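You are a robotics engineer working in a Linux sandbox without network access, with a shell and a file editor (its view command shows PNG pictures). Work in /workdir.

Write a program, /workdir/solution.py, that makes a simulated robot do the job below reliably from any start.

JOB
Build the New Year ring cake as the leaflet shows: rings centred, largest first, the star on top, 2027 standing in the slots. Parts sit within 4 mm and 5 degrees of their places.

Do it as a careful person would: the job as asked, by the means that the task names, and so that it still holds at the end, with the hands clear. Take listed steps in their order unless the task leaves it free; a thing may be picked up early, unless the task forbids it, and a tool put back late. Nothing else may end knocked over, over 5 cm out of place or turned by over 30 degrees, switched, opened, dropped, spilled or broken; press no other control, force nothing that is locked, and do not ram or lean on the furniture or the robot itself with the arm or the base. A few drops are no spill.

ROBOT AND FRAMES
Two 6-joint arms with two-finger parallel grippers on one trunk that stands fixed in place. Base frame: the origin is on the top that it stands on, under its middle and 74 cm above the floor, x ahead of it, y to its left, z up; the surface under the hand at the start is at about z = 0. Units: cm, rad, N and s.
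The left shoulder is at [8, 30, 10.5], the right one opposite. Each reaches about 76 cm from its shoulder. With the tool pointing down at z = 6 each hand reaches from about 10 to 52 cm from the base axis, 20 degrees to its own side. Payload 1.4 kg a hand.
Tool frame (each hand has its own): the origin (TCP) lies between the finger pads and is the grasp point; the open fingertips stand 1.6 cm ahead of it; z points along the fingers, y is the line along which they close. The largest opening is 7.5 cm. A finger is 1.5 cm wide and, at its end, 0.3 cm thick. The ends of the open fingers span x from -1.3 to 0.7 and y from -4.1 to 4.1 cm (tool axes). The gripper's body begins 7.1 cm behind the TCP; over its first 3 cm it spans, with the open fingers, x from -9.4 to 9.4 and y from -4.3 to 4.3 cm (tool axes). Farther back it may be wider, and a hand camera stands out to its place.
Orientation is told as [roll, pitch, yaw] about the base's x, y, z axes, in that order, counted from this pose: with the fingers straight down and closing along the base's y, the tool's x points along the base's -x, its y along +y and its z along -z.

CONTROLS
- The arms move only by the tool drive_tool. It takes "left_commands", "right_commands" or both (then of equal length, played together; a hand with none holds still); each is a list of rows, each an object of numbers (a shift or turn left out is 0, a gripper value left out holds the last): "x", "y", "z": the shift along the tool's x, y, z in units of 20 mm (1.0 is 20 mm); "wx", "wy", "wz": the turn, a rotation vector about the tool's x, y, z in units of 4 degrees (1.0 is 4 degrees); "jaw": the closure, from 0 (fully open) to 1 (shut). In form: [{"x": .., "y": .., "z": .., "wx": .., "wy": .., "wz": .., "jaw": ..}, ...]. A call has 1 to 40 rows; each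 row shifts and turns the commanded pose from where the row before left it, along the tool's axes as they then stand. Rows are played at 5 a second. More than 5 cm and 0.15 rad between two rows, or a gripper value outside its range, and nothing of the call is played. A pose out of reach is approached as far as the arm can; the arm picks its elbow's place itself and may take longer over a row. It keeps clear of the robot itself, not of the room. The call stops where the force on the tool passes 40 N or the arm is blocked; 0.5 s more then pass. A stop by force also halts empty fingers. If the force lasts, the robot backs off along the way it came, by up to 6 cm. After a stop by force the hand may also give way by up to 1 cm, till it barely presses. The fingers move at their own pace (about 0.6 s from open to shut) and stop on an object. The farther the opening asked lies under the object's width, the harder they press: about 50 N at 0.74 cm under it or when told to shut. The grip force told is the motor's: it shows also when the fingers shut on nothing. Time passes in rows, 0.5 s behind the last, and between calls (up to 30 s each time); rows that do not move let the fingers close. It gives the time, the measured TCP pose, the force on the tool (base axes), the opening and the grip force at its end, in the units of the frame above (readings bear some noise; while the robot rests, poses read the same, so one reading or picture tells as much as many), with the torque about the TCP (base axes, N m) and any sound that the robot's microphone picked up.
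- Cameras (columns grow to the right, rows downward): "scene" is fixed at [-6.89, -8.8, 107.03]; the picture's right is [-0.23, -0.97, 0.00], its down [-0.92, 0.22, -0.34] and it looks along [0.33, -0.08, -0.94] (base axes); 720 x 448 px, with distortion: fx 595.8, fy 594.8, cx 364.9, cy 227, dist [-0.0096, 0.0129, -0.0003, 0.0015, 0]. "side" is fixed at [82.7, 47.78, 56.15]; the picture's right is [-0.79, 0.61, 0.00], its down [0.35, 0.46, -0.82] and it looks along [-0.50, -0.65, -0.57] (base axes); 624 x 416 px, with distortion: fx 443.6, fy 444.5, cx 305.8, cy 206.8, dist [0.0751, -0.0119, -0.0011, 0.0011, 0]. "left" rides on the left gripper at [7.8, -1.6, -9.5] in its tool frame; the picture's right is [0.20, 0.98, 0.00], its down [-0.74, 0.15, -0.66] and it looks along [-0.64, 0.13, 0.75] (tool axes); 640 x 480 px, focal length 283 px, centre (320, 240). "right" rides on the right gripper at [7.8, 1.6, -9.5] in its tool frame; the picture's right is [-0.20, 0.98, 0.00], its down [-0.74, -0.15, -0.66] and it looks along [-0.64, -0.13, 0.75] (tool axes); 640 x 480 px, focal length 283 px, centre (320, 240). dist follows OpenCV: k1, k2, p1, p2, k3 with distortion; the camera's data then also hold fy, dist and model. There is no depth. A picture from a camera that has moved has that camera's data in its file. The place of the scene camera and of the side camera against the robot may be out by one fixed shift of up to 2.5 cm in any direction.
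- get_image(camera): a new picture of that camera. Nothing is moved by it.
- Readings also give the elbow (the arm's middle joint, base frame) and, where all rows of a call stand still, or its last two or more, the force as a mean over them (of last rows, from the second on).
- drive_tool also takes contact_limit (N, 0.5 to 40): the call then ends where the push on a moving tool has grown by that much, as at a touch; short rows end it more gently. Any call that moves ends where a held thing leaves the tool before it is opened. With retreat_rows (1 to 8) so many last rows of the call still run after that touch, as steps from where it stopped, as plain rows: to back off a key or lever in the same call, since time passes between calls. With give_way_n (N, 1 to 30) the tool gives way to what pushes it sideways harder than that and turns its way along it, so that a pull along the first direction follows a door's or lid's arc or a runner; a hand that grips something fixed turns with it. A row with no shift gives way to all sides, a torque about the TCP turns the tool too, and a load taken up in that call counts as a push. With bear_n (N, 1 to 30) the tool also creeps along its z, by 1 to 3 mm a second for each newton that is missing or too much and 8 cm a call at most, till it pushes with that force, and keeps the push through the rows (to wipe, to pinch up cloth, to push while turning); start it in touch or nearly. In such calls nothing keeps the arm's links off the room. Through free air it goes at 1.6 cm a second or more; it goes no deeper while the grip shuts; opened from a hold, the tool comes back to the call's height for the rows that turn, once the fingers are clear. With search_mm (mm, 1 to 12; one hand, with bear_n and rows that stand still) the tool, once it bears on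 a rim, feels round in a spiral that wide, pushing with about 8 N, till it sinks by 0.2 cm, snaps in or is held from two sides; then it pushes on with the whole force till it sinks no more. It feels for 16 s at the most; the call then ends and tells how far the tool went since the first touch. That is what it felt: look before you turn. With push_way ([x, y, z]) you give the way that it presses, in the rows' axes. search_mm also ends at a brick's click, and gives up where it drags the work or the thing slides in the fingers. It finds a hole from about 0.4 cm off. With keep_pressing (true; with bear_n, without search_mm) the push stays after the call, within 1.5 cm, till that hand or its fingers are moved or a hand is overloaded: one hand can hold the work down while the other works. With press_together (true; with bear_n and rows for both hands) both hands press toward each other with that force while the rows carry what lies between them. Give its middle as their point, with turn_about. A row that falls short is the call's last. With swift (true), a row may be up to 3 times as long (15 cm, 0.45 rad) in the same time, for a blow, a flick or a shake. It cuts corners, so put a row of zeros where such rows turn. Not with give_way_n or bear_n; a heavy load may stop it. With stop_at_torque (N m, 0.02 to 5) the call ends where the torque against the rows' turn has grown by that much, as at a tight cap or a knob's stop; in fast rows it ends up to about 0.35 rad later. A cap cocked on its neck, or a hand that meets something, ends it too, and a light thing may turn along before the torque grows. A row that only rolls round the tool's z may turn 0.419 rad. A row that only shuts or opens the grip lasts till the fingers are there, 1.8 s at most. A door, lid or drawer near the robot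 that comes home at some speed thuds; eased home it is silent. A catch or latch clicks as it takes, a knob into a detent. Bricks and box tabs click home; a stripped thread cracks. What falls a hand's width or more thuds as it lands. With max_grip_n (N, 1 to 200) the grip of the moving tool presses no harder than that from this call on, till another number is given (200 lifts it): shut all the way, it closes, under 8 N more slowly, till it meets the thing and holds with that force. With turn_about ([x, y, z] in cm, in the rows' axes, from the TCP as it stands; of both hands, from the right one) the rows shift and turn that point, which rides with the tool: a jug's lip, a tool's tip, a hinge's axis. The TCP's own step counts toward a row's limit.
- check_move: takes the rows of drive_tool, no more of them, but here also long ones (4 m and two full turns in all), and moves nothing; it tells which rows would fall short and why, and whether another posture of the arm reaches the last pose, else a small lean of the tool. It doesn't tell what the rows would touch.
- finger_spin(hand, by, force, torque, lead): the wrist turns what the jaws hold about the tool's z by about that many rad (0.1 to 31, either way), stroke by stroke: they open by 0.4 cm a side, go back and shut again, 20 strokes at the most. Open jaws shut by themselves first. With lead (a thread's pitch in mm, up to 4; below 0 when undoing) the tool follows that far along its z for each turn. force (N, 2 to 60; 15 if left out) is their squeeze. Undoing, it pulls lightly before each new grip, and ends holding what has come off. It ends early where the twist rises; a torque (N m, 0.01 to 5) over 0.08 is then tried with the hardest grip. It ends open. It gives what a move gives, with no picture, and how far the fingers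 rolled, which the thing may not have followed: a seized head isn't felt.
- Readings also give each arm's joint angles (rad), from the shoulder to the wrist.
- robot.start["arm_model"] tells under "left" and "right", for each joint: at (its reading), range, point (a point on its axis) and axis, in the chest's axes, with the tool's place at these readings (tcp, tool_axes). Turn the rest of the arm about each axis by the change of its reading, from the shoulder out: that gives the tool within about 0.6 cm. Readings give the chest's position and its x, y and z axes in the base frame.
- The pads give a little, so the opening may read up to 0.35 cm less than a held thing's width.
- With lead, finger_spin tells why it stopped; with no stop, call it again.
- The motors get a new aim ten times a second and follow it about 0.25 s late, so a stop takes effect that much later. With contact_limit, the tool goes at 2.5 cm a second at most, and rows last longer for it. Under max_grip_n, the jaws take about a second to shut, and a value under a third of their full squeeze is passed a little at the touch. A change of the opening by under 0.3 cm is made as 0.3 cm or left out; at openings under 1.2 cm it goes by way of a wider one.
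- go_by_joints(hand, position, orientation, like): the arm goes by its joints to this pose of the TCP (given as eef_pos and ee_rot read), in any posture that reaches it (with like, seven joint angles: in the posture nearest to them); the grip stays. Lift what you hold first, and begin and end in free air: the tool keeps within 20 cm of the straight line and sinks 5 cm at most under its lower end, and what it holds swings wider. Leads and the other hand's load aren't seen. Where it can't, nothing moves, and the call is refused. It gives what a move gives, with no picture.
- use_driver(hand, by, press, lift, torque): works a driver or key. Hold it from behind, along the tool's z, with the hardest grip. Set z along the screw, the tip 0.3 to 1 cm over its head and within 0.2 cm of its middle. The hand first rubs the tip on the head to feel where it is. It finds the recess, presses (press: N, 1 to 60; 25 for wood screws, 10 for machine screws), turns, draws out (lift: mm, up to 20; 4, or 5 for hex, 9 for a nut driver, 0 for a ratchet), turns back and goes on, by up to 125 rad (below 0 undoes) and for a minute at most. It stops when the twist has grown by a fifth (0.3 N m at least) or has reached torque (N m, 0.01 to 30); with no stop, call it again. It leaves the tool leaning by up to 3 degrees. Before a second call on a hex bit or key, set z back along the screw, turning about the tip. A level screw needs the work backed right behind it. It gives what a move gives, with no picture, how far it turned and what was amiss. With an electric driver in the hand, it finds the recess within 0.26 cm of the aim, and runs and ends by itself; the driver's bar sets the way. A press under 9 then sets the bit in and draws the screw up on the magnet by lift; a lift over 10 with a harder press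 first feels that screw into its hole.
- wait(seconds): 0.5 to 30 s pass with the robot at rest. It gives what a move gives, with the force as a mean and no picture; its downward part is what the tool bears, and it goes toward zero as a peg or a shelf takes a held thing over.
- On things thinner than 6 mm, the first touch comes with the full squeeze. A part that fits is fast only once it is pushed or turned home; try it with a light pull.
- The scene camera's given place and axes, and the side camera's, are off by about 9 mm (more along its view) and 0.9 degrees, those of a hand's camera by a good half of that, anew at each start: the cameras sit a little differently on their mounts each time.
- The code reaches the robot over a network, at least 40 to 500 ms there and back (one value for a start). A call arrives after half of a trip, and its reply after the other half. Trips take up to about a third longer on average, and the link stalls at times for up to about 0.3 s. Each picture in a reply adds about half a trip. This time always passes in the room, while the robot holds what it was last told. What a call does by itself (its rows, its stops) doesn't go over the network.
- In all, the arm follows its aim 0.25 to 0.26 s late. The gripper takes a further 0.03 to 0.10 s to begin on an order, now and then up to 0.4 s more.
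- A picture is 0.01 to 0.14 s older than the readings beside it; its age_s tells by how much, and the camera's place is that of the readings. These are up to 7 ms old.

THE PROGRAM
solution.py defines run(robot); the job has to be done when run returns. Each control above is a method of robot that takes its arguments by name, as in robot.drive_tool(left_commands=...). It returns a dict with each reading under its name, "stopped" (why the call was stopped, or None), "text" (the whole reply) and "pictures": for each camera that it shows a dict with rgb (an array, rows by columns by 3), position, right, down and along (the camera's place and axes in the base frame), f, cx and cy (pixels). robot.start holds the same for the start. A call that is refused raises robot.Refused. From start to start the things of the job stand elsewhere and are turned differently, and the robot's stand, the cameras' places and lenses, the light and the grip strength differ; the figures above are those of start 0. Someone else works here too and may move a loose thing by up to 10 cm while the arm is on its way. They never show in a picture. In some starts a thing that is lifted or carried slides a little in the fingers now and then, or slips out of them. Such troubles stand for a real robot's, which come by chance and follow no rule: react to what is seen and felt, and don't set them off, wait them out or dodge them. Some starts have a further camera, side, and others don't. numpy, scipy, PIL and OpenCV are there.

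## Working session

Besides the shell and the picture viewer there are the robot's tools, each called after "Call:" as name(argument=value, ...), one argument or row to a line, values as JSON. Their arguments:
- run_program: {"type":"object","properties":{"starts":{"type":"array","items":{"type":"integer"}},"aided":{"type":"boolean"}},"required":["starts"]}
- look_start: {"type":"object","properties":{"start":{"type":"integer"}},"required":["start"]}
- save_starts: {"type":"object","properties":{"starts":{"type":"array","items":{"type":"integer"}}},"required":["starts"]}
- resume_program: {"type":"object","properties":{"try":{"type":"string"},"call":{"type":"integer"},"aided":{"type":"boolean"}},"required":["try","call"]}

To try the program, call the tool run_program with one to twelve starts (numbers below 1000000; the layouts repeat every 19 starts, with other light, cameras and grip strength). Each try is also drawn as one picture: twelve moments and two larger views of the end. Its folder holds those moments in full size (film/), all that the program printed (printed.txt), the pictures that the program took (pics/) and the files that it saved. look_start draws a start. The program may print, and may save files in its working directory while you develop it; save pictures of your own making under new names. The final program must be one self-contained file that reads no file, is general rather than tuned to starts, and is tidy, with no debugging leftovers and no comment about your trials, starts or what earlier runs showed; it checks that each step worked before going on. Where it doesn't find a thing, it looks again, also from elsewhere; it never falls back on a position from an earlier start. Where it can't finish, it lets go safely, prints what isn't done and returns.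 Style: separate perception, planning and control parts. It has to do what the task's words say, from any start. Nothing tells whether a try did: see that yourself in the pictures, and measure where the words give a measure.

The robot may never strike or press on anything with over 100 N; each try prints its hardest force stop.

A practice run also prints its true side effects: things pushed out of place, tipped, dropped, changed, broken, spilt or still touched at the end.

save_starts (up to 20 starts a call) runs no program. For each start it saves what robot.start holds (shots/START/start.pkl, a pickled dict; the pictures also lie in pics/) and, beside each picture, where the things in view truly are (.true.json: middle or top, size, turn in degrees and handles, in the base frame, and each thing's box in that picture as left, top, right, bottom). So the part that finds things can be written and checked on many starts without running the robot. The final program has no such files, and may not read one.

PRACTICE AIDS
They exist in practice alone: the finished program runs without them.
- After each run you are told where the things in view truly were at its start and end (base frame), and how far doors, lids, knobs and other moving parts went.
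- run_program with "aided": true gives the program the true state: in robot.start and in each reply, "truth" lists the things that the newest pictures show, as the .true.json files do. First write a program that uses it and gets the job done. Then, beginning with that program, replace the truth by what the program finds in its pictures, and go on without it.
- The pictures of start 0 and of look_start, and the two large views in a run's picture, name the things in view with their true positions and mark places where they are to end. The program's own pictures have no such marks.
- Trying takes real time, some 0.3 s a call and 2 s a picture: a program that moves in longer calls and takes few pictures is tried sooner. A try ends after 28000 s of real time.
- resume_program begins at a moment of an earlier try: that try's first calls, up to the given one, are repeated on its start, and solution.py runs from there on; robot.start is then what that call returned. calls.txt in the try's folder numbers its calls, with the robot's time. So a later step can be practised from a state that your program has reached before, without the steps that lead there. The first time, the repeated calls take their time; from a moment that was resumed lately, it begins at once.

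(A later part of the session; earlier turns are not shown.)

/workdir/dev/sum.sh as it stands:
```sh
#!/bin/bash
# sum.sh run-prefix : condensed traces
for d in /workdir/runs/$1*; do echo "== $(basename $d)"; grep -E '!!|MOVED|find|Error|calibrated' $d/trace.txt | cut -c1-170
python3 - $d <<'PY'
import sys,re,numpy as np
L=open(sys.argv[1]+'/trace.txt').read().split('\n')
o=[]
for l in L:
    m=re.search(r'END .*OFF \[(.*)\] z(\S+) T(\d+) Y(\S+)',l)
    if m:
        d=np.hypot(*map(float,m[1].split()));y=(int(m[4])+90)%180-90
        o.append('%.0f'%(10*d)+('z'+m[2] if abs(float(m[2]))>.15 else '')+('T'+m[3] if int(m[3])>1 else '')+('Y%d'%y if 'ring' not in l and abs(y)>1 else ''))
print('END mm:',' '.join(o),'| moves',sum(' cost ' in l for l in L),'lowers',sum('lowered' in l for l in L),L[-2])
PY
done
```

```bash
cd /workdir; ls runs/026_start1; head -c 1500 runs/026_start1/calls.txt; echo; dev/sum.sh 026 | cut -c1-150 | head -90
```

```text
calls.txt
film
film.png
log.pkl
pics
printed.txt
solution.py
trace.txt
1 1.0 s go_by_joints
2 5.9 s drive_tool
3 7.0 s go_by_joints
4 12.0 s drive_tool
5 13.2 s wait
6 13.5 s get_image
7 21.5 s drive_tool
8 21.8 s get_image
9 24.7 s drive_tool
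10 25.0 s get_image
11 27.4 s drive_tool
12 27.7 s get_image
13 30.4 s drive_tool
14 30.6 s get_image
15 33.9 s drive_tool
16 34.2 s get_image
17 36.8 s drive_tool
18 37.1 s get_image
19 41.4 s drive_tool
20 41.6 s get_image
21 45.5 s drive_tool
22 45.8 s get_image
23 49.0 s drive_tool
24 49.3 s get_image
25 58.5 s drive_tool
26 58.8 s get_image
27 61.4 s drive_tool
28 62.6 s drive_tool
29 63.8 s drive_tool
30 64.9 s drive_tool
31 66.1 s drive_tool
32 66.4 s get_image
33 68.7 s drive_tool
34 69.9 s drive_tool
35 71.1 s drive_tool
36 73.0 s drive_tool
37 74.5 s drive_tool
38 74.8 s get_image
39 80.4 s drive_tool
40 82.2 s drive_tool
41 82.5 s get_image
42 88.8 s drive_tool
43 89.1 s get_image
44 96.1 s drive_tool
45 96.3 s get_image
46 98.4 s drive_tool
47 99.6 s drive_tool
48 100.8 s drive_tool
49 101.0 s get_image
50 102.5 s drive_tool
51 103.7 s drive_tool
52 103.9 s get_image
53 105.3 s drive_tool
54 106.5 s drive_tool
55 108.3 s drive_tool
56 110.1 s drive_tool
57 110.4 s get_image
58 115.8 s drive_tool
59 116.0 s get_image
60 118.1 s drive_tool
61 119.3 s drive_tool
62 120.5 s drive_tool
63 121.9 s drive_tool
64 123.0 s drive_tool
65 123.3 s get_image
66 125.5 s drive_tool
67 126.7 s drive_tool
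68 127.9 s drive_tool
69 129.9 s drive_tool
70 131.4 s drive_tool
71 131.7 s get_image
72 135.0 s drive_tool
== 026_start1
  49 calibrated right 9 [-0.61  0.34] [ 0.41  0.21 -0.86 -1.05  2.15 -0.42]
 131    ** MOVED almond ring7.6 [44.8, -60.0, 1.1] -95.0 -> [44.7, -60.9, 1.1] -95.0 tilt 0
 135    ** MOVED almond ring7.6 [44.6, -61.1, 1.1] -95.0 -> [44.1, -62.2, 1.1] -95.0 tilt 0
 140 !! the right arm was stopped: stopped in row 7 (right hand): the held thing left the tool; the commanded pose is now the measured one
 144 find {'name': 'almond ring', 'centre': [44.7, -60.0, 1.1], 'size': [14.8, 14.8, 1.4], 'yaw': -98.0, 'tilt': 0, 'foot_top_z': [0.4, 1.8]}
 149 !! the 14.8 cm ring is not where it was
 154 find {'name': 'almond ring', 'centre': [44.7, -60.0, 1.1], 'size': [14.8, 14.8, 1.4], 'yaw': -98.0, 'tilt': 0, 'foot_top_z': [0.4, 1.8]}
 159 !! the 14.8 cm ring is not where it was
 164 find {'name': 'almond ring', 'centre': [44.7, -60.0, 1.1], 'size': [14.8, 14.8, 1.4], 'yaw': -98.0, 'tilt': 0, 'foot_top_z': [0.4, 1.8]}
 169 !! the 14.8 cm ring is not where it was
 174 find {'name': 'almond ring', 'centre': [44.7, -60.0, 1.1], 'size': [14.8, 14.8, 1.4], 'yaw': -98.0, 'tilt': 0, 'foot_top_z': [0.4, 1.8]}
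 179 !! the 14.8 cm ring is not where it was
 184 find {'name': 'almond ring', 'centre': [44.7, -60.0, 1.1], 'size': [14.8, 14.8, 1.4], 'yaw': -98.0, 'tilt': 0, 'foot_top_z': [0.4, 1.8]}
 189 !! the 14.8 cm ring is not where it was
 194 find {'name': 'almond ring', 'centre': [44.7, -60.0, 1.1], 'size': [14.8, 14.8, 1.4], 'yaw': -98.0, 'tilt': 0, 'foot_top_z': [0.4, 1.8]}
 199 !! the 14.8 cm ring is not where it was
 204 find {'name': 'almond ring', 'centre': [44.7, -60.0, 1.1], 'size': [14.8, 14.8, 1.4], 'yaw': -98.0, 'tilt': 0, 'foot_top_z': [0.4, 1.8]}
 208 !! the 14.8 cm ring is not where it was
 214 find {'name': 'almond ring', 'centre': [44.7, -60.0, 1.1], 'size': [14.8, 14.8, 1.4], 'yaw': -98.0, 'tilt': 0, 'foot_top_z': [0.4, 1.8]}
 218 !! the 14.8 cm ring is not where it was
 224 find {'name': 'almond ring', 'centre': [44.7, -60.0, 1.1], 'size': [14.8, 14.8, 1.4], 'yaw': -98.0, 'tilt': 0, 'foot_top_z': [0.4, 1.8]}
 228 !! the 14.8 cm ring is not where it was
END mm: 2 391z-2.2 230z-3.6 277z-5.0 433z-6.4 374z-7.8 397z-9.2 413z-10.6 230z-12.0 277z-13.4 306z-13.8Y2 118z-0.4 163z-0.4 106z-0.4 188z-0.4 | moves 
== 026_start2
  47 calibrated left 9 [-0.49 -0.31] [ 1.18 -0.05 -0.22 -0.23  1.01  0.94]
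 154 calibrated right 9 [-1.23 -0.13] [ 0.49 -0.1  -1.74 -2.83  1.36 -1.38]
 592 !! the right arm was stopped: stopped in row 10 (right hand): the held thing left the tool; the commanded pose is now the measured one
 598 find {'name': 'almond ring', 'centre': [48.1, -23.8, 1.1], 'size': [7.6, 7.6, 1.4], 'yaw': -69.0, 'tilt': 0, 'foot_top_z': [0.4, 1.8]}
 732 !! row 3 steps farther than a row can; nothing moved
 762 !! the 6.4 cm ring is not in the fingers
 774 find {'name': 'almond ring', 'centre': [38.5, 4.1, 13.0], 'size': [6.4, 6.4, 1.4], 'yaw': -105.0, 'tilt': 0, 'foot_top_z': [12.3, 13.7]}
 814 !! the 6.4 cm ring is not in the fingers
 826 find {'name': 'almond ring', 'centre': [38.5, 4.1, 13.0], 'size': [6.4, 6.4, 1.4], 'yaw': -105.0, 'tilt': 0, 'foot_top_z': [12.3, 13.7]}
 826 !! row 1 steps farther than a row can; nothing moved
 826 !! row 1 steps farther than a row can; nothing moved
 826 !! row 1 steps farther than a row can; nothing moved
 826 !! row 1 steps farther than a row can; nothing moved
 826 !! row 1 steps farther than a row can; nothing moved
 826 !! row 1 steps farther than a row can; nothing moved
 826 !! row 1 steps farther than a row can; nothing moved
END mm: 2 2 1 0 1 1 1 1 6 249z-13.4 280z-13.8Y2 115z-0.4Y-14 177z-0.4Y-14 119z-0.4Y-14 182z-0.4Y-14 | moves 21 lowers 0  831 cpu 43
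== 026_start7
  49 calibrated right 9 [-0.33  0.53] [-1.14  0.4   0.09 -0.56 -0.67 -2.55]
 141 !! the right arm was stopped: stopped in row 6 (right hand): the held thing left the tool; the commanded pose is now the measured one
 145 find {'name': 'almond ring', 'centre': [59.3, -41.3, 1.5], 'size': [14.8, 14.8, 1.4], 'yaw': -78.0, 'tilt': 3, 'foot_top_z': [0.3, 2.7]}
 412 calibrated left 7 [0.5  0.16] [ 0.18  0.79 -0.03  1.37  0.92  1.56]
 856    ** MOVED almond ring5.2 [44.0, -20.4, 14.5] -61.0 -> [43.7, -20.5, 14.5] -61.0 tilt 0
 928    ** MOVED almond ring5.2 [43.1, -20.6, 14.5] -62.0 -> [42.7, -20.5, 14.5] -62.0 tilt 0
1102 !! the star does not go into its seat
1276    ** MOVED almond ring5.2 [42.0, -20.6, 14.5] -64.0 -> [42.4, -20.5, 14.4] -65.0 tilt 0
1283 !! the star does not go into its seat
1472 !! the star does not go into its seat
1667 !! the star does not go into its seat
1768    ** MOVED almond ring5.2 [41.7, -20.4, 14.4] -65.0 -> [41.8, -20.4, 14.5] -65.0 tilt 7
1770    ** MOVED almond ring5.2 [41.8, -20.4, 14.5] -66.0 -> [41.7, -20.4, 14.4] -66.0 tilt 0
1772    ** MOVED almond ring5.2 [41.7, -20.4, 14.4] -66.0 -> [41.3, -20.4, 14.5] -67.0 tilt 0
1848    ** MOVED almond ring5.2 [41.3, -20.4, 14.5] -67.0 -> [41.6, -20.4, 14.5] -67.0 tilt 0
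1857 !! the star does not go into its seat
2004    ** MOVED almond ring5.2 [41.2, -20.4, 14.5] -68.0 -> [40.9, -20.4, 14.5] -70.0 tilt 4
2007    ** MOVED almond ring5.2 [40.9, -20.4, 14.5] -70.0 -> [28.1, -14.5, 1.5] 72.0 tilt 158
2010 !! the star is not where it was
2016 find {'name': 'chocolate star topper', 'centre': [57.2, -21.4, 1.2], 'size': [4.4, 3.4, 6.9], 'yaw': -144.0, 'tilt': 105, 'foot_top_z': [-1.6, 4.
    self.find(part)
  File "solution.py", line 2013, in find
    if true_of(part)['tilt'] > 10: raise RuntimeError('tilted')
RuntimeError: tilted
END mm: 0 0 2 2 3 5 6 10 12 174z-14.2T159 128z-15.8T105Y-53 147z-0.4Y15 169z-0.4Y15 117z-0.4Y15 198z-0.4Y15 | moves 23 lowers 55 2018 cpu 121
== 026_start9
  49 calibrated right 9 [ 0.48 -0.04] [-1.17  0.52 -1.15  1.3  -2.5  -2.67]
 146 !! the right arm was stopped: stopped in row 11 (right hand): the held thing left the tool; the commanded pose is now the measured one
 151 find {'name': 'almond ring', 'centre': [52.1, -56.7, 1.1], 'size': [14.8, 14.8, 1.4], 'yaw': -83.0, 'tilt': 0, 'foot_top_z': [0.4, 1.8]}
 485 calibrated left 9 [ 0.56 -0.76] [ 0.46  0.23  0.28  2.19 -0.72  4.43]
 503 !! the 10.0 cm ring is not where it was
 512 find {'name': 'almond ring', 'centre': [40.5, 11.4, 1.1], 'size': [10.0, 10.0, 1.4], 'yaw': -91.0, 'tilt': 0, 'foot_top_z': [0.4, 1.8]}
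 684 !! the right arm was stopped: stopped in row 5 (right hand): the held thing left the tool; the commanded pose is now the measured one
 689 find {'name': 'almond ring', 'centre': [52.8, -56.3, 1.1], 'size': [7.6, 7.6, 1.4], 'yaw': -78.0, 'tilt': 0, 'foot_top_z': [0.4, 1.8]}
 957 !! the right arm was stopped: stopped in row 8 (right hand): the held thing left the tool; the commanded pose is now the measured one
 964 find {'name': 'chocolate figure zero', 'centre': [25.4, -32.0, 0.4], 'size': [3.4, 0.8, 5.9], 'yaw': 173.0, 'tilt': 90, 'foot_top_z': [0.0, 0.8]}
    self.find(part)
  File "solution.py", line 2013, in find
    if true_of(part)['tilt'] > 10: raise RuntimeError('tilted')
RuntimeError: tilted
END mm: 1 1 0 2 1 1 1 2 1 1 1 125z-0.4Y-11 157z-1.2T90Y86 1 1 | moves 22 lowers 3  966 cpu 62
```

```bash
cd /workdir; cat runs/026_start1/trace.txt | cut -c1-190 | head -120
```

```text
  49 calibrated right 9 [-0.61  0.34] [ 0.41  0.21 -0.86 -1.05  2.15 -0.42]
  49 the 16.0 cm ring right cost 2.5 width 1.5 pitch -0.3 [23.5 13.7  0.4] -> [ 42.9  -20.93   1.2 ]
  58     #10 rest 1.5  0.90/231 step [-0.11  0.24  0.23] err [-0.1   0.23  0.23] T1/0 
  66     #11 rest 0.4  0.87/193 step [ 0.04 -0.01  0.04] err [-0.07  0.22  0.27] T1/0 
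  74     #12 held 0.75 1.36/4 [ 0.16 -0.02  0.09 -0.    0.    0.03  0.87] err [-0.67  0.94  0.35] T0/0 
  82     #13 held 0.85 1.34/3 [ 0.21 -0.02  0.06 -0.01 -0.07  0.04  0.88] err [-0.21  0.41  1.16] T66/66 
  89     #14 held 0.91 1.34/3 [ 0.21  0.01  0.05 -0.01 -0.08  0.03  0.87] err [0.17 0.25 0.68] T64/66 OFF [-2.5  -3.27] z-3.3 T66 Y260
  89         seat [-0.01 -0.14 -0.06] board 1.00/68
  96     #15 held 0.85 1.32/2 [ 0.18 -0.   -0.02  0.    0.01  0.04  0.87] err [ 0.4   0.9  -0.17] T0/0 OFF [-0.2  -0.17] z0.0 T0 Y-77
  96         seat [-0.1   0.08  0.05] board 0.99/69
 101     #16 held 0.90 1.34/3 [ 0.17 -0.01 -0.07 -0.01  0.01  0.04  0.87] err [ 0.56  0.73 -0.07] T0/1 OFF [-0.2   0.13] z-0.1 T1 Y-77
 101         seat [-0.04 -0.04  0.06] board 1.00/68
 104     #17 held 0.89 1.34/3 [ 0.17 -0.01 -0.08 -0.01  0.01  0.04  0.87] err [ 0.61  0.68 -0.02] T0/1 OFF [-0.1   0.03] z-0.1 T1 Y-77
 104         seat [ 0.03 -0.09  0.09] board 1.00/67
 110     #18 rest 0.5  0.88/226 step [-0.03  0.19 -0.18] err [-0.03  0.12 -0.09] T0/0 OFF [-0.1  -0.17] z0.0 T0 Y-77
 110         judged [-0.11 -0.11 -0.18] board 1.00/117
 110 the 14.8 cm ring right cost 2.8 width 1.5 pitch -0.3 [ 44.8 -60.    0.4] -> [ 42.9  -20.93   2.6 ]
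 116     #19 rest 1.5  0.98/161 step [-0.28 -0.34  0.24] err [-0.28 -0.33  0.24] T1/0 
 123     #20 rest 0.4  0.94/148 step [-0.1  -0.01 -0.03] err [-0.38 -0.34  0.21] T1/0 
 131    ** MOVED almond ring7.6 [44.8, -60.0, 1.1] -95.0 -> [44.7, -60.9, 1.1] -95.0 tilt 0
 131     #21 held 0.80 1.00/18 [ 0.11 -0.07  0.01 -0.03 -0.02 -0.04  0.75] err [-0.86 -1.86  0.11] T1/0 
 135    ** MOVED almond ring7.6 [44.6, -61.1, 1.1] -95.0 -> [44.1, -62.2, 1.1] -95.0 tilt 0
 140 !! the right arm was stopped: stopped in row 7 (right hand): the held thing left the tool; the commanded pose is now the measured one
 144 find {'name': 'almond ring', 'centre': [44.7, -60.0, 1.1], 'size': [14.8, 14.8, 1.4], 'yaw': -98.0, 'tilt': 0, 'foot_top_z': [0.4, 1.8]}
 144 the 14.8 cm ring right cost 2.7 width 1.5 pitch -0.3 [ 44.7 -60.    0.4] -> [ 42.9  -20.93   2.6 ]
 149     #23 rest 1.5  0.30/53 step [ 0.34 -0.3  -0.05] err [ 0.34 -0.3  -0.05] T0/0 
 149 !! the 14.8 cm ring is not where it was
 154 find {'name': 'almond ring', 'centre': [44.7, -60.0, 1.1], 'size': [14.8, 14.8, 1.4], 'yaw': -98.0, 'tilt': 0, 'foot_top_z': [0.4, 1.8]}
 154 the 14.8 cm ring right cost 2.7 width 1.5 pitch -0.3 [ 44.7 -60.    0.4] -> [ 42.9  -20.93   2.6 ]
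 159     #25 rest 1.5  0.28/55 step [ 0.41 -1.71 -0.7 ] err [ 0.42 -1.7  -0.7 ] T1/0 
 159 !! the 14.8 cm ring is not where it was
 164 find {'name': 'almond ring', 'centre': [44.7, -60.0, 1.1], 'size': [14.8, 14.8, 1.4], 'yaw': -98.0, 'tilt': 0, 'foot_top_z': [0.4, 1.8]}
 164 the 14.8 cm ring right cost 2.7 width 1.5 pitch -0.3 [ 44.7 -60.    0.4] -> [ 42.9  -20.93   2.6 ]
 169     #27 rest 1.5  0.30/55 step [ 0.22 -1.09 -0.46] err [ 0.21 -1.08 -0.46] T0/0 
 169 !! the 14.8 cm ring is not where it was
 174 find {'name': 'almond ring', 'centre': [44.7, -60.0, 1.1], 'size': [14.8, 14.8, 1.4], 'yaw': -98.0, 'tilt': 0, 'foot_top_z': [0.4, 1.8]}
 174 the 14.8 cm ring right cost 2.7 width 1.5 pitch -0.3 [ 44.7 -60.    0.4] -> [ 42.9  -20.93   2.6 ]
 179     #29 rest 1.5  0.33/58 step [-0.25 -0.3   0.15] err [-0.27 -0.29  0.15] T1/0 
 179 !! the 14.8 cm ring is not where it was
 184 find {'name': 'almond ring', 'centre': [44.7, -60.0, 1.1], 'size': [14.8, 14.8, 1.4], 'yaw': -98.0, 'tilt': 0, 'foot_top_z': [0.4, 1.8]}
 184 the 14.8 cm ring right cost 2.7 width 1.5 pitch -0.3 [ 44.7 -60.    0.4] -> [ 42.9  -20.93   2.6 ]
 189     #31 rest 1.5  0.28/52 step [ 0.12 -0.25  0.03] err [ 0.11 -0.25  0.03] T0/0 
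 189 !! the 14.8 cm ring is not where it was
 194 find {'name': 'almond ring', 'centre': [44.7, -60.0, 1.1], 'size': [14.8, 14.8, 1.4], 'yaw': -98.0, 'tilt': 0, 'foot_top_z': [0.4, 1.8]}
 194 the 14.8 cm ring right cost 2.7 width 1.5 pitch -0.3 [ 44.7 -60.    0.4] -> [ 42.9  -20.93   2.6 ]
 199     #33 rest 1.5  0.29/52 step [ 0.27 -0.33 -0.01] err [ 0.27 -0.33 -0.01] T0/0 
 199 !! the 14.8 cm ring is not where it was
 204 find {'name': 'almond ring', 'centre': [44.7, -60.0, 1.1], 'size': [14.8, 14.8, 1.4], 'yaw': -98.0, 'tilt': 0, 'foot_top_z': [0.4, 1.8]}
 204 the 14.8 cm ring right cost 2.7 width 1.5 pitch -0.3 [ 44.7 -60.    0.4] -> [ 42.9  -20.93   2.6 ]
 208     #35 rest 1.5  0.31/56 step [ 0.25 -1.12 -0.55] err [ 0.25 -1.11 -0.55] T0/0 
 208 !! the 14.8 cm ring is not where it was
 214 find {'name': 'almond ring', 'centre': [44.7, -60.0, 1.1], 'size': [14.8, 14.8, 1.4], 'yaw': -98.0, 'tilt': 0, 'foot_top_z': [0.4, 1.8]}
 214 the 14.8 cm ring right cost 2.7 width 1.5 pitch -0.3 [ 44.7 -60.    0.4] -> [ 42.9  -20.93   2.6 ]
 218     #37 rest 1.5  0.30/52 step [-0.33 -0.16  0.24] err [-0.35 -0.16  0.24] T1/0 
 218 !! the 14.8 cm ring is not where it was
 224 find {'name': 'almond ring', 'centre': [44.7, -60.0, 1.1], 'size': [14.8, 14.8, 1.4], 'yaw': -98.0, 'tilt': 0, 'foot_top_z': [0.4, 1.8]}
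 224 the 14.8 cm ring right cost 2.7 width 1.5 pitch -0.3 [ 44.7 -60.    0.4] -> [ 42.9  -20.93   2.6 ]
 228     #39 rest 1.5  0.25/47 step [-0.01 -0.26  0.04] err [-0.03 -0.25  0.04] T1/0 
 228 !! the 14.8 cm ring is not where it was
 228 Traceback (most recent call last):
  File "solution.py", line 1989, in run
    try: b.build()
         ~~~~~~~^^
  File "solution.py", line 1855, in build
    self.place(part)
    ~~~~~~~~~~^^^^^^
  File "solution.py", line 1879, in place
    raise Trouble(f"{part.name} could not be put in its place")
<run_path>.Trouble: the 14.8 cm ring could not be put in its place

 230 END the 16.0 cm ring OFF [-0.1  -0.17] z0.0 T0 Y-77
 230 END the 14.8 cm ring OFF [  1.8  -39.07] z-2.2 T0 Y-5
 230 END the 13.6 cm ring OFF [-3.4  22.73] z-3.6 T0 Y2
 230 END the 12.4 cm ring OFF [-10.6  -25.57] z-5.0 T0 Y-2
 230 END the 11.2 cm ring OFF [-17.2  -39.77] z-6.4 T0 Y-2
 230 END the 10.0 cm ring OFF [ 0.   37.43] z-7.8 T0 Y2
 230 END the 8.8 cm ring OFF [-19.4   34.63] z-9.2 T0 Y2
 230 END the 7.6 cm ring OFF [  1.2  -41.27] z-10.6 T0 Y-2
 230 END the 6.4 cm ring OFF [-3.4  22.73] z-12.0 T0 Y2
 230 END the 5.2 cm ring OFF [-10.6  -25.57] z-13.4 T0 Y-2
 230 END the star OFF [-23.4   19.73] z-13.8 T0 Y2
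 230 END a figure 2 OFF [-10.76  -4.85] z-0.4 T0 Y0
 230 END a figure 0 OFF [-11.2  -11.84] z-0.4 T0 Y0
 230 END a figure 2 OFF [-10.53  -0.83] z-0.4 T0 Y0
 230 END a figure 7 OFF [-9.67 16.07] z-0.4 T0 Y0
 230 cpu 16
```

```bash
cd /workdir; for r in 026_start7 026_start9 026_start2 025_start1 025_start3; do echo == $r; grep -B7 -A1 'left the tool' runs/$r/trace.txt | cut -c1-150; done; cat runs/026_start1/printed.txt | tail -5
```

```text
== 026_start7
 105     #17 rest 0.5  0.88/230 step [ 0.    0.05 -0.14] err [-0.06 -0.04 -0.07] T0/0 OFF [0.   0.04] z0.0 T0 Y-74
 105         judged [-0.03  0.05 -0.17] board 0.94/131
 105 the 14.8 cm ring right cost 4.8 width 1.5 pitch -0.6 [ 55.5 -54.5   0.4] -> [ 44.4  -20.54   2.6 ]
 109     #18 rest 1.5  0.91/234 step [-0.72 -0.81  0.03] err [-0.72 -0.79  0.03] T1/0 
 116     #19 rest 0.4  0.84/193 step [-0.01  0.17  0.08] err [-0.73 -0.62  0.11] T1/0 
 124     #20 held 0.53 1.26/4 [-0.11  0.    0.04  0.    0.    0.    0.88] err [0.08 0.06 0.12] T0/1 
 132     #21 held 0.88 1.26/2 [ 0.14  0.01 -0.56 -0.11 -0.06 -0.02  0.9 ] err [-0.36 -0.2   0.54] T72/73 
 141 !! the right arm was stopped: stopped in row 6 (right hand): the held thing left the tool; the commanded pose is now the measured one
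 145 find {'name': 'almond ring', 'centre': [59.3, -41.3, 1.5], 'size': [14.8, 14.8, 1.4], 'yaw': -78.0, 'tilt': 3, 'foot_top_z': [0.3, 2.7]}
== 026_start9
 110         seat [-0.07  0.06  0.06] board 0.96/69
 117     #19 rest 0.5  0.90/231 step [ 0.09 -0.1  -0.19] err [-0.01 -0.03 -0.12] T0/0 OFF [-0.1   0.03] z0.0 T0 Y-60
 117         judged [-0.1  -0.01 -0.18] board 1.00/124
 117 the 14.8 cm ring right cost 3.1 width 1.5 pitch -0.4 [ 52.7 -56.5   0.4] -> [ 45.4  -21.33   2.6 ]
 121     #20 rest 1.5  0.88/217 step [-0.37 -0.76 -0.23] err [-0.37 -0.75 -0.23] T1/0 
 129     #21 rest 0.4  0.89/194 step [-0.06  0.06  0.12] err [-0.43 -0.69 -0.12] T1/0 
 138     #22 held 0.84 1.27/4 [ 0.13  0.03 -0.64  0.02  0.   -0.    0.9 ] err [-0.05 -0.01 -0.39] T1/1 
 146 !! the right arm was stopped: stopped in row 11 (right hand): the held thing left the tool; the commanded pose is now the measured one
 151 find {'name': 'almond ring', 'centre': [52.1, -56.7, 1.1], 'size': [14.8, 14.8, 1.4], 'yaw': -83.0, 'tilt': 0, 'foot_top_z': [0.4, 1.8]}
--
 652         seat [ 0.05 -0.2  -0.01] board 0.99/82
 659     #118 rest 0.5  0.82/145 step [ 0.14 -0.02 -0.24] err [ 0.18 -0.29 -0.25] T0/0 OFF [-0.1   0.03] z0.0 T0 Y-31
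 659         judged [-0.02 -0.04 -0.23] board 1.00/97
 659 the 7.6 cm ring right cost 1.8 width 1.5 pitch -0.3 [ 52.7 -56.5   0.4] -> [ 45.4  -21.33  11.  ]
 663     #119 rest 1.5  0.87/141 step [-0.38 -0.75 -0.17] err [-0.38 -0.74 -0.17] T0/0 
 667     #120 rest 0.4  0.86/135 step [-0.09  0.11 -0.01] err [-0.47 -0.62 -0.18] T0/0 
 676     #121 held 0.92 1.35/4 [ 0.13 -0.07 -0.06  0.01 -0.01  0.04  0.86] err [-0.59 -0.02 -0.2 ] T0/0 
 684 !! the right arm was stopped: stopped in row 5 (right hand): the held thing left the tool; the commanded pose is now the measured one
 689 find {'name': 'almond ring', 'centre': [52.8, -56.3, 1.1], 'size': [7.6, 7.6, 1.4], 'yaw': -78.0, 'tilt': 0, 'foot_top_z': [0.4, 1.8]}
--
 936     #173 rest 0.5  0.92/67 step [ 0.07 -0.14  0.03] err [ 0.08 -0.2   0.28] T0/0 OFF [-0.03  0.07] z0.0 T0 Y0
 936         judged [-0.   -0.06  0.11] board 1.00/132
 936 a figure 0 right cost 1.4 width 0.8 pitch 0.1 [ 19.3 -30.8   0.8] -> [ 32.8  -18.16   1.2 ]
 939     #174 rest 1.5  0.96/70 step [-0.1  -0.01  0.02] err [-0.05 -0.02  0.02] T0/0 
 942     #175 rest 0.4  0.88/65 step [ 0.08  0.12 -0.02] err [ 0.02  0.12 -0.  ] T0/0 
 946     #176 held 0.67 0.78/11 [ 0.09 -0.06  0.19  0.04  0.02  0.01  1.  ] err [0.02 0.25 0.  ] T2/0 
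 949     #177 held 0.69 0.78/12 [ 0.1  -0.06  0.18  0.02  0.01  0.01  1.  ] err [-0.03  0.17 -0.05] T1/0 
 957 !! the right arm was stopped: stopped in row 8 (right hand): the held thing left the tool; the commanded pose is now the measured one
 964 find {'name': 'chocolate figure zero', 'centre': [25.4, -32.0, 0.4], 'size': [3.4, 0.8, 5.9], 'yaw': 173.0, 'tilt': 90, 'foot_top_z': [0.0, 0.8]}
== 026_start2
 553     #91 rest 0.5  0.88/158 step [ 0.1   0.01 -0.24] err [-0.04  0.11 -0.27] T0/0 OFF [ 0.1  -0.06] z0.0 T0 Y-14
 553         judged [ 0.1  -0.01 -0.18] board 1.00/80
 560 the 7.6 cm ring right cost 2.4 width 1.5 pitch -0.4 [ 49.9 -35.    0.4] -> [39.    3.76 11.  ]
 567     #92 rest 1.5  0.89/147 step [-0.04 -0.13 -0.51] err [-0.03 -0.12 -0.51] T0/0 
 572     #93 rest 0.4  0.90/143 step [ 0.01 -0.09  0.01] err [-0.03 -0.21 -0.5 ] T0/0 
 580     #94 held 0.89 1.39/3 [ 0.19 -0.02  0.06 -0.   -0.    0.02  0.87] err [ 0.02 -0.74 -0.52] T0/0 
 583     #95 held 0.85 1.39/3 [ 0.2  -0.03  0.06 -0.01 -0.01  0.01  0.87] err [-0.07 -0.72 -0.46] T0/0 
 592 !! the right arm was stopped: stopped in row 10 (right hand): the held thing left the tool; the commanded pose is now the measured one
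 598 find {'name': 'almond ring', 'centre': [48.1, -23.8, 1.1], 'size': [7.6, 7.6, 1.4], 'yaw': -69.0, 'tilt': 0, 'foot_top_z': [0.4, 1.8]}
== 025_start1
== 025_start3
  81     #15 held 0.84 1.35/2 [-0.05  0.01  0.08 -0.01  0.02  0.01  0.89] err [ 0.29  0.79 -0.13] T0/1 OFF [ 0.  -0.1] z0.0 T1 Y-73
  86     #16 held 0.87 1.37/2 [-0.04  0.02  0.03 -0.02  0.02  0.02  0.9 ] err [ 0.25  0.71 -0.04] T1/1 OFF [0. 0.] z-0.1 T1 Y-74
  89     #17 held 0.88 1.35/2 [-0.06 -0.01 -0.04 -0.    0.01  0.02  0.89] err [ 0.37  0.67 -0.11] T0/1 OFF [0.1 0. ] z-0.1 T1 Y-74
  95     #18 rest 0.5  0.80/205 step [-0.01  0.02 -0.01] err [-0.05  0.08 -0.01] T0/0 OFF [0.1 0. ] z0.0 T0 Y-74
  95 the 14.8 cm ring right cost 2.6 width 1.5 pitch -0.3 [ 46.2 -58.1   0.4] -> [ 44.  -21.    2.6]
  99     #19 rest 1.5  0.90/221 step [-0.22 -0.39  0.03] err [-0.22 -0.38  0.03] T0/0 
 101     #20 rest 0.4  0.89/199 step [-0.05 -0.01 -0.01] err [-0.27 -0.39  0.02] T1/0 
 112 !! the right arm was stopped: stopped in row 1 (right hand): the held thing left the tool; the commanded pose is now the measured one
 116 find {'name': 'almond ring', 'centre': [46.6, -58.0, 1.1], 'size': [14.8, 14.8, 1.4], 'yaw': -83.0, 'tilt': 0, 'foot_top_z': [0.4, 1.8]}
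    ~~~~~~~~~~^^^^^^
  File "solution.py", line 1879, in place
    raise Trouble(f"{part.name} could not be put in its place")
<run_path>.Trouble: the 14.8 cm ring could not be put in its place
```

```bash
cd /workdir; for r in runs/02[456]*; do echo == $r; awk '/ cost /{name=$3" "$4; n=0} /held/{n++; if(n<=3) printf "%s%s", (n==1? "\n" name " : " : " "), $5}' $r/trace.txt | tr '\n' ';' | cut -c1-900; echo; done
```

```text
== runs/024_start0
;16.0 cm : 1.38/3 1.36/2 1.36/3;14.8 cm : 1.33/2 1.33/3 1.33/3;13.6 cm : 1.22/2 1.22/3 1.22/2;12.4 cm : 1.27/4 1.24/3 1.24/3;11.2 cm : 1.36/3 1.36/3 1.36/3;10.0 cm : 1.33/3 1.31/3 1.31/3;10.0 cm : 1.36/4 1.36/4 1.36/4

== runs/025_start1
;16.0 cm : 1.36/3 1.34/3 1.34/3;14.8 cm : 1.16/3 1.16/4 1.16/3;13.6 cm : 1.24/4 1.20/2 1.20/3;12.4 cm : 1.34/4 1.36/3 1.36/3;12.4 cm : 1.20/2 1.20/3 1.20/4

== runs/025_start3
;16.0 cm : 1.39/3 1.37/2 1.37/3;14.8 cm : arm;14.8 cm : 1.31/4 1.28/2 1.28/2;13.6 cm : 1.30/4 1.42/2 1.42/1;12.4 cm : 1.19/4 1.19/4 1.19/3;12.4 cm : 1.31/3 1.31/3 1.31/3;11.2 cm : 1.35/3 1.35/2 1.35/3

== runs/025_start6
;16.0 cm : 1.20/4 1.18/3 1.18/4;14.8 cm : 1.18/3 1.18/3 1.18/3;13.6 cm : 1.34/4 1.33/3 1.34/4;13.6 cm : 1.25/3 1.25/3 1.23/3;12.4 cm : 1.33/3 1.33/2 1.33/3;11.2 cm : 1.22/5 1.20/5 1.20/5;10.0 cm : 1.34/5 1.34/4 1.34/4;10.0 cm : 1.34/5 1.34/4;8.8 cm : 1.46/2 1.46/2 1.46/2;7.6 cm : 1.30/5 1.28/4 1.28/4;6.4 cm : 5.90/2 5.90/2 5.90/2;5.2 cm : 4.40/3 4.38/3 4.38/3;5.2 cm : 4.40/4 4.40/4;star right : 4.27/10 4.27/11 4.27/10;figure 0 : 0.78/14 0.78/14 0.78/15;figure 7 : 0.77/11 0.77/11 0.77/11;figure 2 : 0.78/12 0.78/12 0.78/13;figure 2 : 0.77/27 0.77/27 0.77/27;figure 2 : 0.77/16 0.77/16 0.77/16;figure 2 : 0.77/27 0.77/27 0.77/27

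== runs/026_start1
;16.0 cm : 1.36/4 1.34/3 1.34/3;14.8 cm : 1.00/18 arm

== runs/026_start2
;16.0 cm : 1.29/4 1.29/4 1.29/3;14.8 cm : 1.14/4 1.14/4 1.16/4;14.8 cm : 1.18/4 1.18/4 1.18/4;13.6 cm : 1.25/5 1.22/3 1.22/2;12.4 cm : 1.25/3 1.25/4 1.25/4;11.2 cm : 1.25/3 1.25/4 1.25/3;10.0 cm : 1.29/5 1.27/4 1.27/4;8.8 cm : 1.41/3 1.41/3 1.41/3;7.6 cm : 1.39/3 1.39/3 arm;7.6 cm : 1.27/5 1.27/4 1.27/5;7.6 cm : 1.29/4 1.29/4 1.27/3;6.4 cm : 5.64/2 5.64/2 5.64/2

== runs/026_start7
;16.0 cm : 1.35/4 1.32/3 1.32/2;14.8 cm : 1.26/4 1.26/2 arm;14.8 cm : 1.11/4 1.11/5 1.11/5;13.6 cm : 1.20/4 1.20/3 1.20/3;12.4 cm : 1.35/4 1.32/2 1.32/3;11.2 cm : 1.26/4 1.26/3 1.26/3;10.0 cm : 1.14/5 1.14/5 1.14/4;10.0 cm : 1.35/4 1.35/3 1.35/3;8.8 cm : 1.38/4 1.35/4 1.35/2;7.6 cm : 1.38/3 1.38/4 1.38/4;6.4 cm : 5.82/2 5.82/2 5.82/2;6.4 cm : 5.55/3 5.55/3 5.55/3;5.2 cm : 4.35/3 4.35/3 4.35/4;5.2 cm : 4.35/4 4.35/4 4.35/3;star right : 4.26/11 4.26/10 4.26/10;star right : 4.23/11 4.23/12 4.23/11;star right : 4.26/10 4.26/10 4.26/10;star right : 4.23/12 4.23/12 4.23/12;star right : 4.26/10 4.26/11 4.23/10;star right : 4.23/11 4.23/10 4.23/11;star right : 4.26/10 4.26/10 4.26/11;star right : 4.23/11 4.23/12 4.23/11;star right : 4.26/10 4.26/11 4.26/10

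== runs/026_start9
;16.0 cm : 1.35/3 1.33/3 1.33/3;14.8 cm : 1.27/4 arm;14.8 cm : 1.35/3 1.35/2 1.35/2;14.8 cm : 1.20/4 1.20/4 1.17/3;13.6 cm : 1.25/3 1.25/3 1.25/4;12.4 cm : 1.25/4 1.25/3 1.25/3;11.2 cm : 1.20/4 1.20/4 1.20/4;11.2 cm : 1.30/4 1.30/4 1.27/3;11.2 cm : 1.27/4 1.27/4 1.27/4;10.0 cm : 1.35/4 1.33/3 1.33/3;10.0 cm : 1.25/2 1.25/2 1.25/2;10.0 cm : 1.33/4 1.33/4 1.30/3;8.8 cm : 1.35/5 1.35/4 1.35/4;7.6 cm : 1.35/4 arm;7.6 cm : 1.30/4 1.27/3 1.25/2;6.4 cm : 5.51/3 5.51/3 5.51/3;5.2 cm : 4.68/2 4.65/2 4.65/2;star right : 4.26/9 4.26/8 4.26/9;figure 7 : 0.78/13 0.78/14 0.78/13;figure 2 : 0.78/10 0.78/11 0.78/11;figure 0 : 0.78/11 0.78/12 arm
```

```bash
cd /workdir; ls runs; wc -l runs/0[012]*/trace.txt runs/0[012]*/printed.txt 2>/dev/null | awk '$1>0' | head -60; sed -n 1,200p dev/exp4.py | cut -c1-220 | tail -60
```

```text
002_start2
003_start0
004_start11
004_start2
004_start3
005_start16
006_start4
007_start16
007_start5
008_start16
009_start0
009_start17
009_start5
009_start8
010_start5
010_start8
011_start5
011_start8
012_start5
013_start5
014_start5
015_start8
016_start8
017_start8
018_start5
018_start8
019_start17
019_start8
020_start14
021_start14
022_start14
023_start16
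023_start5
024_start0
025_start1
025_start3
025_start6
026_start1
026_start2
026_start7
026_start9
   153 runs/005_start16/trace.txt
   172 runs/006_start4/trace.txt
    39 runs/007_start16/trace.txt
    26 runs/007_start5/trace.txt
    57 runs/008_start16/trace.txt
     6 runs/009_start0/trace.txt
     6 runs/009_start17/trace.txt
     8 runs/009_start5/trace.txt
     7 runs/009_start8/trace.txt
    29 runs/010_start5/trace.txt
    29 runs/010_start8/trace.txt
    59 runs/011_start5/trace.txt
    59 runs/011_start8/trace.txt
     9 runs/012_start5/trace.txt
    30 runs/013_start5/trace.txt
   114 runs/014_start5/trace.txt
    10 runs/015_start8/trace.txt
    43 runs/016_start8/trace.txt
    13 runs/017_start8/trace.txt
    34 runs/018_start5/trace.txt
    25 runs/018_start8/trace.txt
    52 runs/019_start17/trace.txt
    58 runs/019_start8/trace.txt
    23 runs/021_start14/trace.txt
    12 runs/022_start14/trace.txt
    72 runs/023_start16/trace.txt
    72 runs/023_start5/trace.txt
   111 runs/024_start0/trace.txt
   118 runs/025_start1/trace.txt
    98 runs/025_start3/trace.txt
   251 runs/025_start6/trace.txt
    86 runs/026_start1/trace.txt
   222 runs/026_start2/trace.txt
   815 runs/026_start7/trace.txt
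   299 runs/026_start9/trace.txt
    69 runs/003_start0/printed.txt
   114 runs/004_start11/printed.txt
   114 runs/004_start2/printed.txt
   114 runs/004_start3/printed.txt
    21 runs/007_start16/printed.txt
    21 runs/007_start5/printed.txt
    17 runs/015_start8/printed.txt
    22 runs/020_start14/printed.txt
    21 runs/024_start0/printed.txt
    22 runs/025_start1/printed.txt
    21 runs/025_start3/printed.txt
     1 runs/025_start6/printed.txt
    20 runs/026_start1/printed.txt
    21 runs/026_start2/printed.txt
    17 runs/026_start7/printed.txt
    14 runs/026_start9/printed.txt
  3846 total
import builtins
_f = open('trace.txt', 'w')
def print(*a): builtins.print(*a, file=_f, flush=True)
def run(robot):
    log = []
    a = Arm(robot, 'right', log)
    rng = np.random.default_rng(2)
    def jgo(qs, tag, **kw):
        rows = []
        for q in qs:
            p, R = a.k.fk(q); rows += a.rows(a.cp, a.cR, p, R, 4.5); a.cp, a.cR = p, R
        o = a.drive(rows, **kw)
        log.append(dict(tag=tag, qs=np.array(qs), o=o, q=a.k.ik(a.p, a.R, qs[-1])[0]))
    for p, r in (([42, -24, 12], (0, -.3, .3)), ([25, -22, 13], (0, 0, 1.4))):
        a.go(p, rpy(*r)); q0 = a.k.ik(a.cp, a.cR)[0]; q = q0.copy()
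        jgo([q], 'rest')
        for i in range(45):
            q1 = q + rng.normal(0, .008, 6) - .15 * (q - q0); jgo([(q + q1) / 2, q1], 'walk'); q = q1
        for i in range(15):
            q1 = q0 + rng.normal(0, .04, 6); jgo([q + (q1 - q) * u for u in (.3, .6, .82, .94, 1)], 'big'); q = q1
        for i in range(3): jgo([q], 'rest')
        d = np.array([4, 12, 10, 10, 10, 8]) * 1e-3
        for i in range(10):
            q1 = q0 + rng.normal(0, .02, 6); jgo([q1] + [q1 + d * u for u in (2.4, -2.1, 1.8, -1.55, 1.3, -1.1, .9, -.7, 0)], 'dither'); q = q1
    o = robot.go_by_joints(hand='right', position=[35, -25, 14], orientation=[0, 0, 0]); print(o['text'])
    o = robot.check_move(right_commands=[{'x': -10.0}, {'x': -10.0}]); print(o['text'], list(o))
    pickle.dump(dict(log=log, start=robot.start), open('log.pkl', 'wb'))
```

```bash
cd /workdir; for r in 011_start5 013_start5 018_start5 ; do echo == $r; cut -c1-170 runs/$r/trace.txt | head -34; done
```

```text
== 011_start5
cal 0.9893617021276596 [ 8.16  1.02 -9.5 ] [1.0, 0.84, 0.96, 0.91, 0.93, 0.87, 1.0, 0.86, 0.92] [0.33 0.31] [-0.08  0.04  0.42  0.65  0.39 -3.23]
0 pitch 0.1 tip 0.42 dz 0.12 
    [6] 1.30/6  1.27/3  1.16/3  1.16/3  
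    [7] 1.16/3  1.16/4  1.16/4  1.16/3  
    [7] 1.16/3  1.16/3  1.16/3  1.16/3  
    [7.9] 1.16/3  1.16/3  1.16/3  1.16/3  
    [7.9] 1.16/3  1.16/3  1.16/3  1.16/4  
    up 1.19/5  T9 1.19/4  T10 1.19/4  T10 1.19/4  T10 1.13/5 
0 pitch 0.1 tip 0.46 dz 0.19 
    [7.9] 1.30/5  1.22/5  1.19/3  1.19/6  
    [7.9] 1.16/5  1.16/5  1.16/4  1.16/4  
    [7.9] 1.16/4  1.16/4  1.16/4  1.16/3  
    up 1.19/5  T9 1.16/4  T9 1.16/5  T9 1.16/5  T9 1.16/4 
0 pitch 0.1 tip 0.50 dz 0.12 
    [8] 1.19/5  1.19/5  1.19/3  1.19/4  
    [8] 1.19/3  1.19/3  1.19/3  1.19/3  
    [8] 1.19/4  1.19/3  1.16/3  1.16/4  
    up 1.19/3  T10 1.19/4  T10 1.19/3  T10 1.19/4  T10 1.16/4 
2 pitch 0.2 tip 0.35 dz -0.08 
    [7] 1.35/5  1.24/5  1.22/5  1.22/4  
    [5] 1.22/4  1.22/5  1.22/4  1.22/4  
    [7] 1.22/4  1.22/5  1.22/4  1.22/5  
    [5] 1.22/4  1.22/4  1.22/4  1.22/5  
    [7] 1.22/4  1.22/4  1.22/4  1.22/4  
    up 1.22/5  T9 1.22/5  T8 1.22/4  T8 1.22/4  T8 1.22/4 
2 pitch 0.2 tip 0.41 dz -0.13 
    [8] 1.05/6  1.05/6  1.05/7  1.05/7  
    [8] 1.05/6  1.05/7  1.05/7  1.05/7  
    up 1.05/6  T1 1.05/6  T1 1.05/7  T1 1.05/7  T1 1.05/7 
2 pitch 0.2 tip 0.28 dz -0.55 
    [9] 1.16/7  1.13/5  1.13/5  1.13/5  
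    [9] 1.13/5  1.13/5  1.13/5  1.13/5  
    up 1.16/6  T11 1.13/6  T14 1.13/5  T14 1.13/5  T14 1.08/9 
1 pitch 0.1 tip 0.34 dz -0.13 
== 013_start5
cal 0.9893617021276596 [ 8.16  1.02 -9.51] [0.99, 0.85, 0.92, 0.91, 0.99, 0.88, 1.0, 0.86, 0.95] [0.34 0.3 ] [-0.02  0.03  0.35  0.67  0.46 -3.15]
ring 0 cost 2.1 pitch 0.4 swing 64 yaws [-150.  150.  180.]
    shut 1.19/18 [-15.4  33.6] T0 y-93 z[0.4, 1.8]
    swung 1.16/4  [-13.8  30.4] T62 y-115 z[-4.5, 15.7]
    up 1.16/4  [-14.   30.6] T64 y-117 z[-2.4, 18.2]
    over 1.16/4  [-2.1 -2.6] T65 y-178 z[-2.3, 18.4]
    down 1.16/4  [-0.3  0.1] T1 y-153 z[1.1, 2.8]
    back 1.16/4  [-0.3  0.2] T1 y-153 z[1.1, 2.8]
    fix 1.16/4  [-0.1  0.1] T1 y-153 z[1.1, 2.8]
    fix 1.16/4  [0.2 0. ] T2 y-153 z[1.1, 3.1]
    low 1.16/5  [0.2 0. ] T0 y-153 z[1.2, 2.7]
    open 3.05/0  [0.2 0. ] T0 y-153 z[1.2, 2.6]
   stack [0.2 0. ] T0 y-153 z[1.2, 2.6]
ring 1 cost 3.2 pitch 0.6 swing 59 yaws [ 135. -180.  180.]
    shut 1.30/3  [ -2.3 -37. ] T0 y-97 z[0.4, 1.8]
    swung 1.24/4  [ -4.3 -38.7] T59 y-77 z[-3.8, 14.6]
    up 1.24/3  [ -4.2 -37.6] T69 y-68 z[-2.4, 16.7]
    over 1.24/3  [-1.  -4.1] T68 y-23 z[-0.6, 18.4]
    down 1.22/3  [-0.9 -2.4] T9 y-56 z[0.7, 5.5]
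    back 1.22/3  [-0.9  0.2] T9 y-57 z[0.8, 5.5]
    fix 1.22/2  [ 0.  -0.1] T8 y-56 z[0.7, 5.2]
    low 1.22/2  [ 0.1 -0.1] T9 y-57 z[0.7, 5.2]
    open 3.02/0  [-0.7  0.2] T0 y-63 z[2.6, 4.0]
   stack [0.9 0.4] T0 y-152 z[1.2, 2.6] | [-0.7  0.2] T0 y-63 z[2.6, 4.0]
ring 2 cost 1.6 pitch 0.3 swing 52 yaws [-150. -180.  180.]
    shut 1.32/2  [ 1.7 22.6] T0 y-88 z[0.4, 1.8]
    swung 1.32/2  [ 2.9 20.8] T47 y-100 z[-2.5, 11.9]
    up 1.32/3  [ 2.3 21.5] T58 y-107 z[-0.9, 15.7]
    over 1.32/2  [-0.2 -3. ] T63 y-142 z[0.2, 17.5]
the right arm was stopped: stopped in row 10 (right hand): the held thing left the tool; the commanded pose is now the measured one
== 018_start5
cal 0.9893617021276596 [ 8.15  1.03 -9.5 ] [1.0, 0.85, 0.93, 0.91, 0.98, 0.88, 1.0, 0.87, 0.93] [0.35 0.27] [ 0.03  0.01  0.26  0.61  0.47 -3.2 ]
0 1.15 200 1.0 1.38/15 1.32/4  1.30/5  1.30/4  1.30/4  1.30/4  
0 1.05 200 1.0 1.35/19 1.27/4  1.27/5  1.27/5  1.27/5  1.27/5  
0 0.00   7 1.8 1.46/5  1.43/4  1.40/2  1.40/2  1.40/2  1.40/2  
0 1.05 200 1.0 1.32/18 1.27/5  1.27/6  1.27/5  1.27/6  1.27/5  
0 1.10 200 1.1 1.32/16 1.27/4  1.27/5  1.27/5  1.27/5  1.27/5  
0 1.15 200 1.0 1.38/15 1.30/4  1.30/4  1.30/4  1.30/4  1.30/3  
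0 1.05 200 1.1 1.32/18 1.27/5  1.27/5  1.27/5  1.27/5  1.27/5  
1 1.15 200 1.0 1.32/10 1.27/4  1.27/3  1.24/3  1.24/3  1.24/4  
1 1.10 200 1.0 1.27/14 1.22/4  1.22/4  1.22/4  1.22/4  1.22/4  
1 1.15 200 1.0 1.30/11 1.24/4  1.24/4  1.24/4  1.24/4  1.24/3  
1 1.10 200 1.0 1.27/14 1.22/4  1.22/4  1.22/4  1.22/4  1.22/4  
1 0.00   7 2.5 1.32/4  1.30/4  1.30/3  1.30/3  1.30/3  1.27/2  
1 0.00   7 2.5 1.32/4  1.32/3  1.32/3  1.32/3  1.32/3  1.32/3  
1 1.10 200 1.0 1.32/14 1.24/4  1.24/4  1.24/4  1.24/4  1.24/4  
2 1.05 200 1.1 1.27/13 1.19/5  1.19/5  1.22/4  1.22/5  1.22/5  
2 1.10 200 1.1 1.27/14 1.22/3  1.22/4  1.22/4  1.22/4  1.22/4  
2 1.10 200 1.0 1.30/14 1.22/4  1.22/4  1.22/4  1.22/4  1.22/4  
2 0.00   7 2.5 1.32/4  1.32/3  1.30/3  1.30/3  1.30/2  1.30/2  
2 1.15 200 1.0 1.32/13 1.24/4  1.24/4  1.24/4  1.24/4  1.24/4  
2 1.10 200 1.0 1.30/14 1.19/3  1.19/3  1.22/4  1.22/4  1.22/3  
2 0.00   6 2.5 1.30/3  1.27/3  1.27/3  1.27/2  1.27/3  1.27/3  
3 1.10 200 1.1 1.30/13 1.24/5  1.24/5  1.24/5  1.24/4  1.24/5  
3 1.05 200 1.0 1.27/20 1.19/6  1.22/5  1.22/6  1.22/6  1.22/6  
3 0.00   7 2.5 1.35/4  1.32/4  1.32/2  1.32/3  1.32/3  1.32/3  
3 1.15 200 1.0 1.35/13 1.27/4  1.27/4  1.27/4  1.27/4  1.27/3  
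3 1.05 200 1.1 1.27/18 1.19/5  1.19/6  1.22/6  1.22/6  1.22/6  
3 0.00   6 2.5 1.35/3  1.35/2  1.35/2  1.35/3  1.35/3  1.35/2  
3 1.10 200 1.0 1.32/14 1.24/4  1.24/4  1.24/4  1.24/4  1.24/5  
4 0.00   7 2.0 1.27/8  1.22/3  1.22/4  1.22/3  1.22/3  1.22/4  
4 0.00   6 2.6 1.22/4  1.22/4  1.22/4  1.22/4  1.22/4  1.22/3  
4 1.05 200 1.1 1.22/13 1.13/3  1.16/3  1.16/4  1.16/4  1.16/5  
4 0.00   6 2.5 1.24/3  1.24/2  1.24/2  1.24/3  1.24/2  1.24/3  
4 1.15 200 1.0 1.27/8  1.19/4  1.19/4  TROUBLE BAD
```

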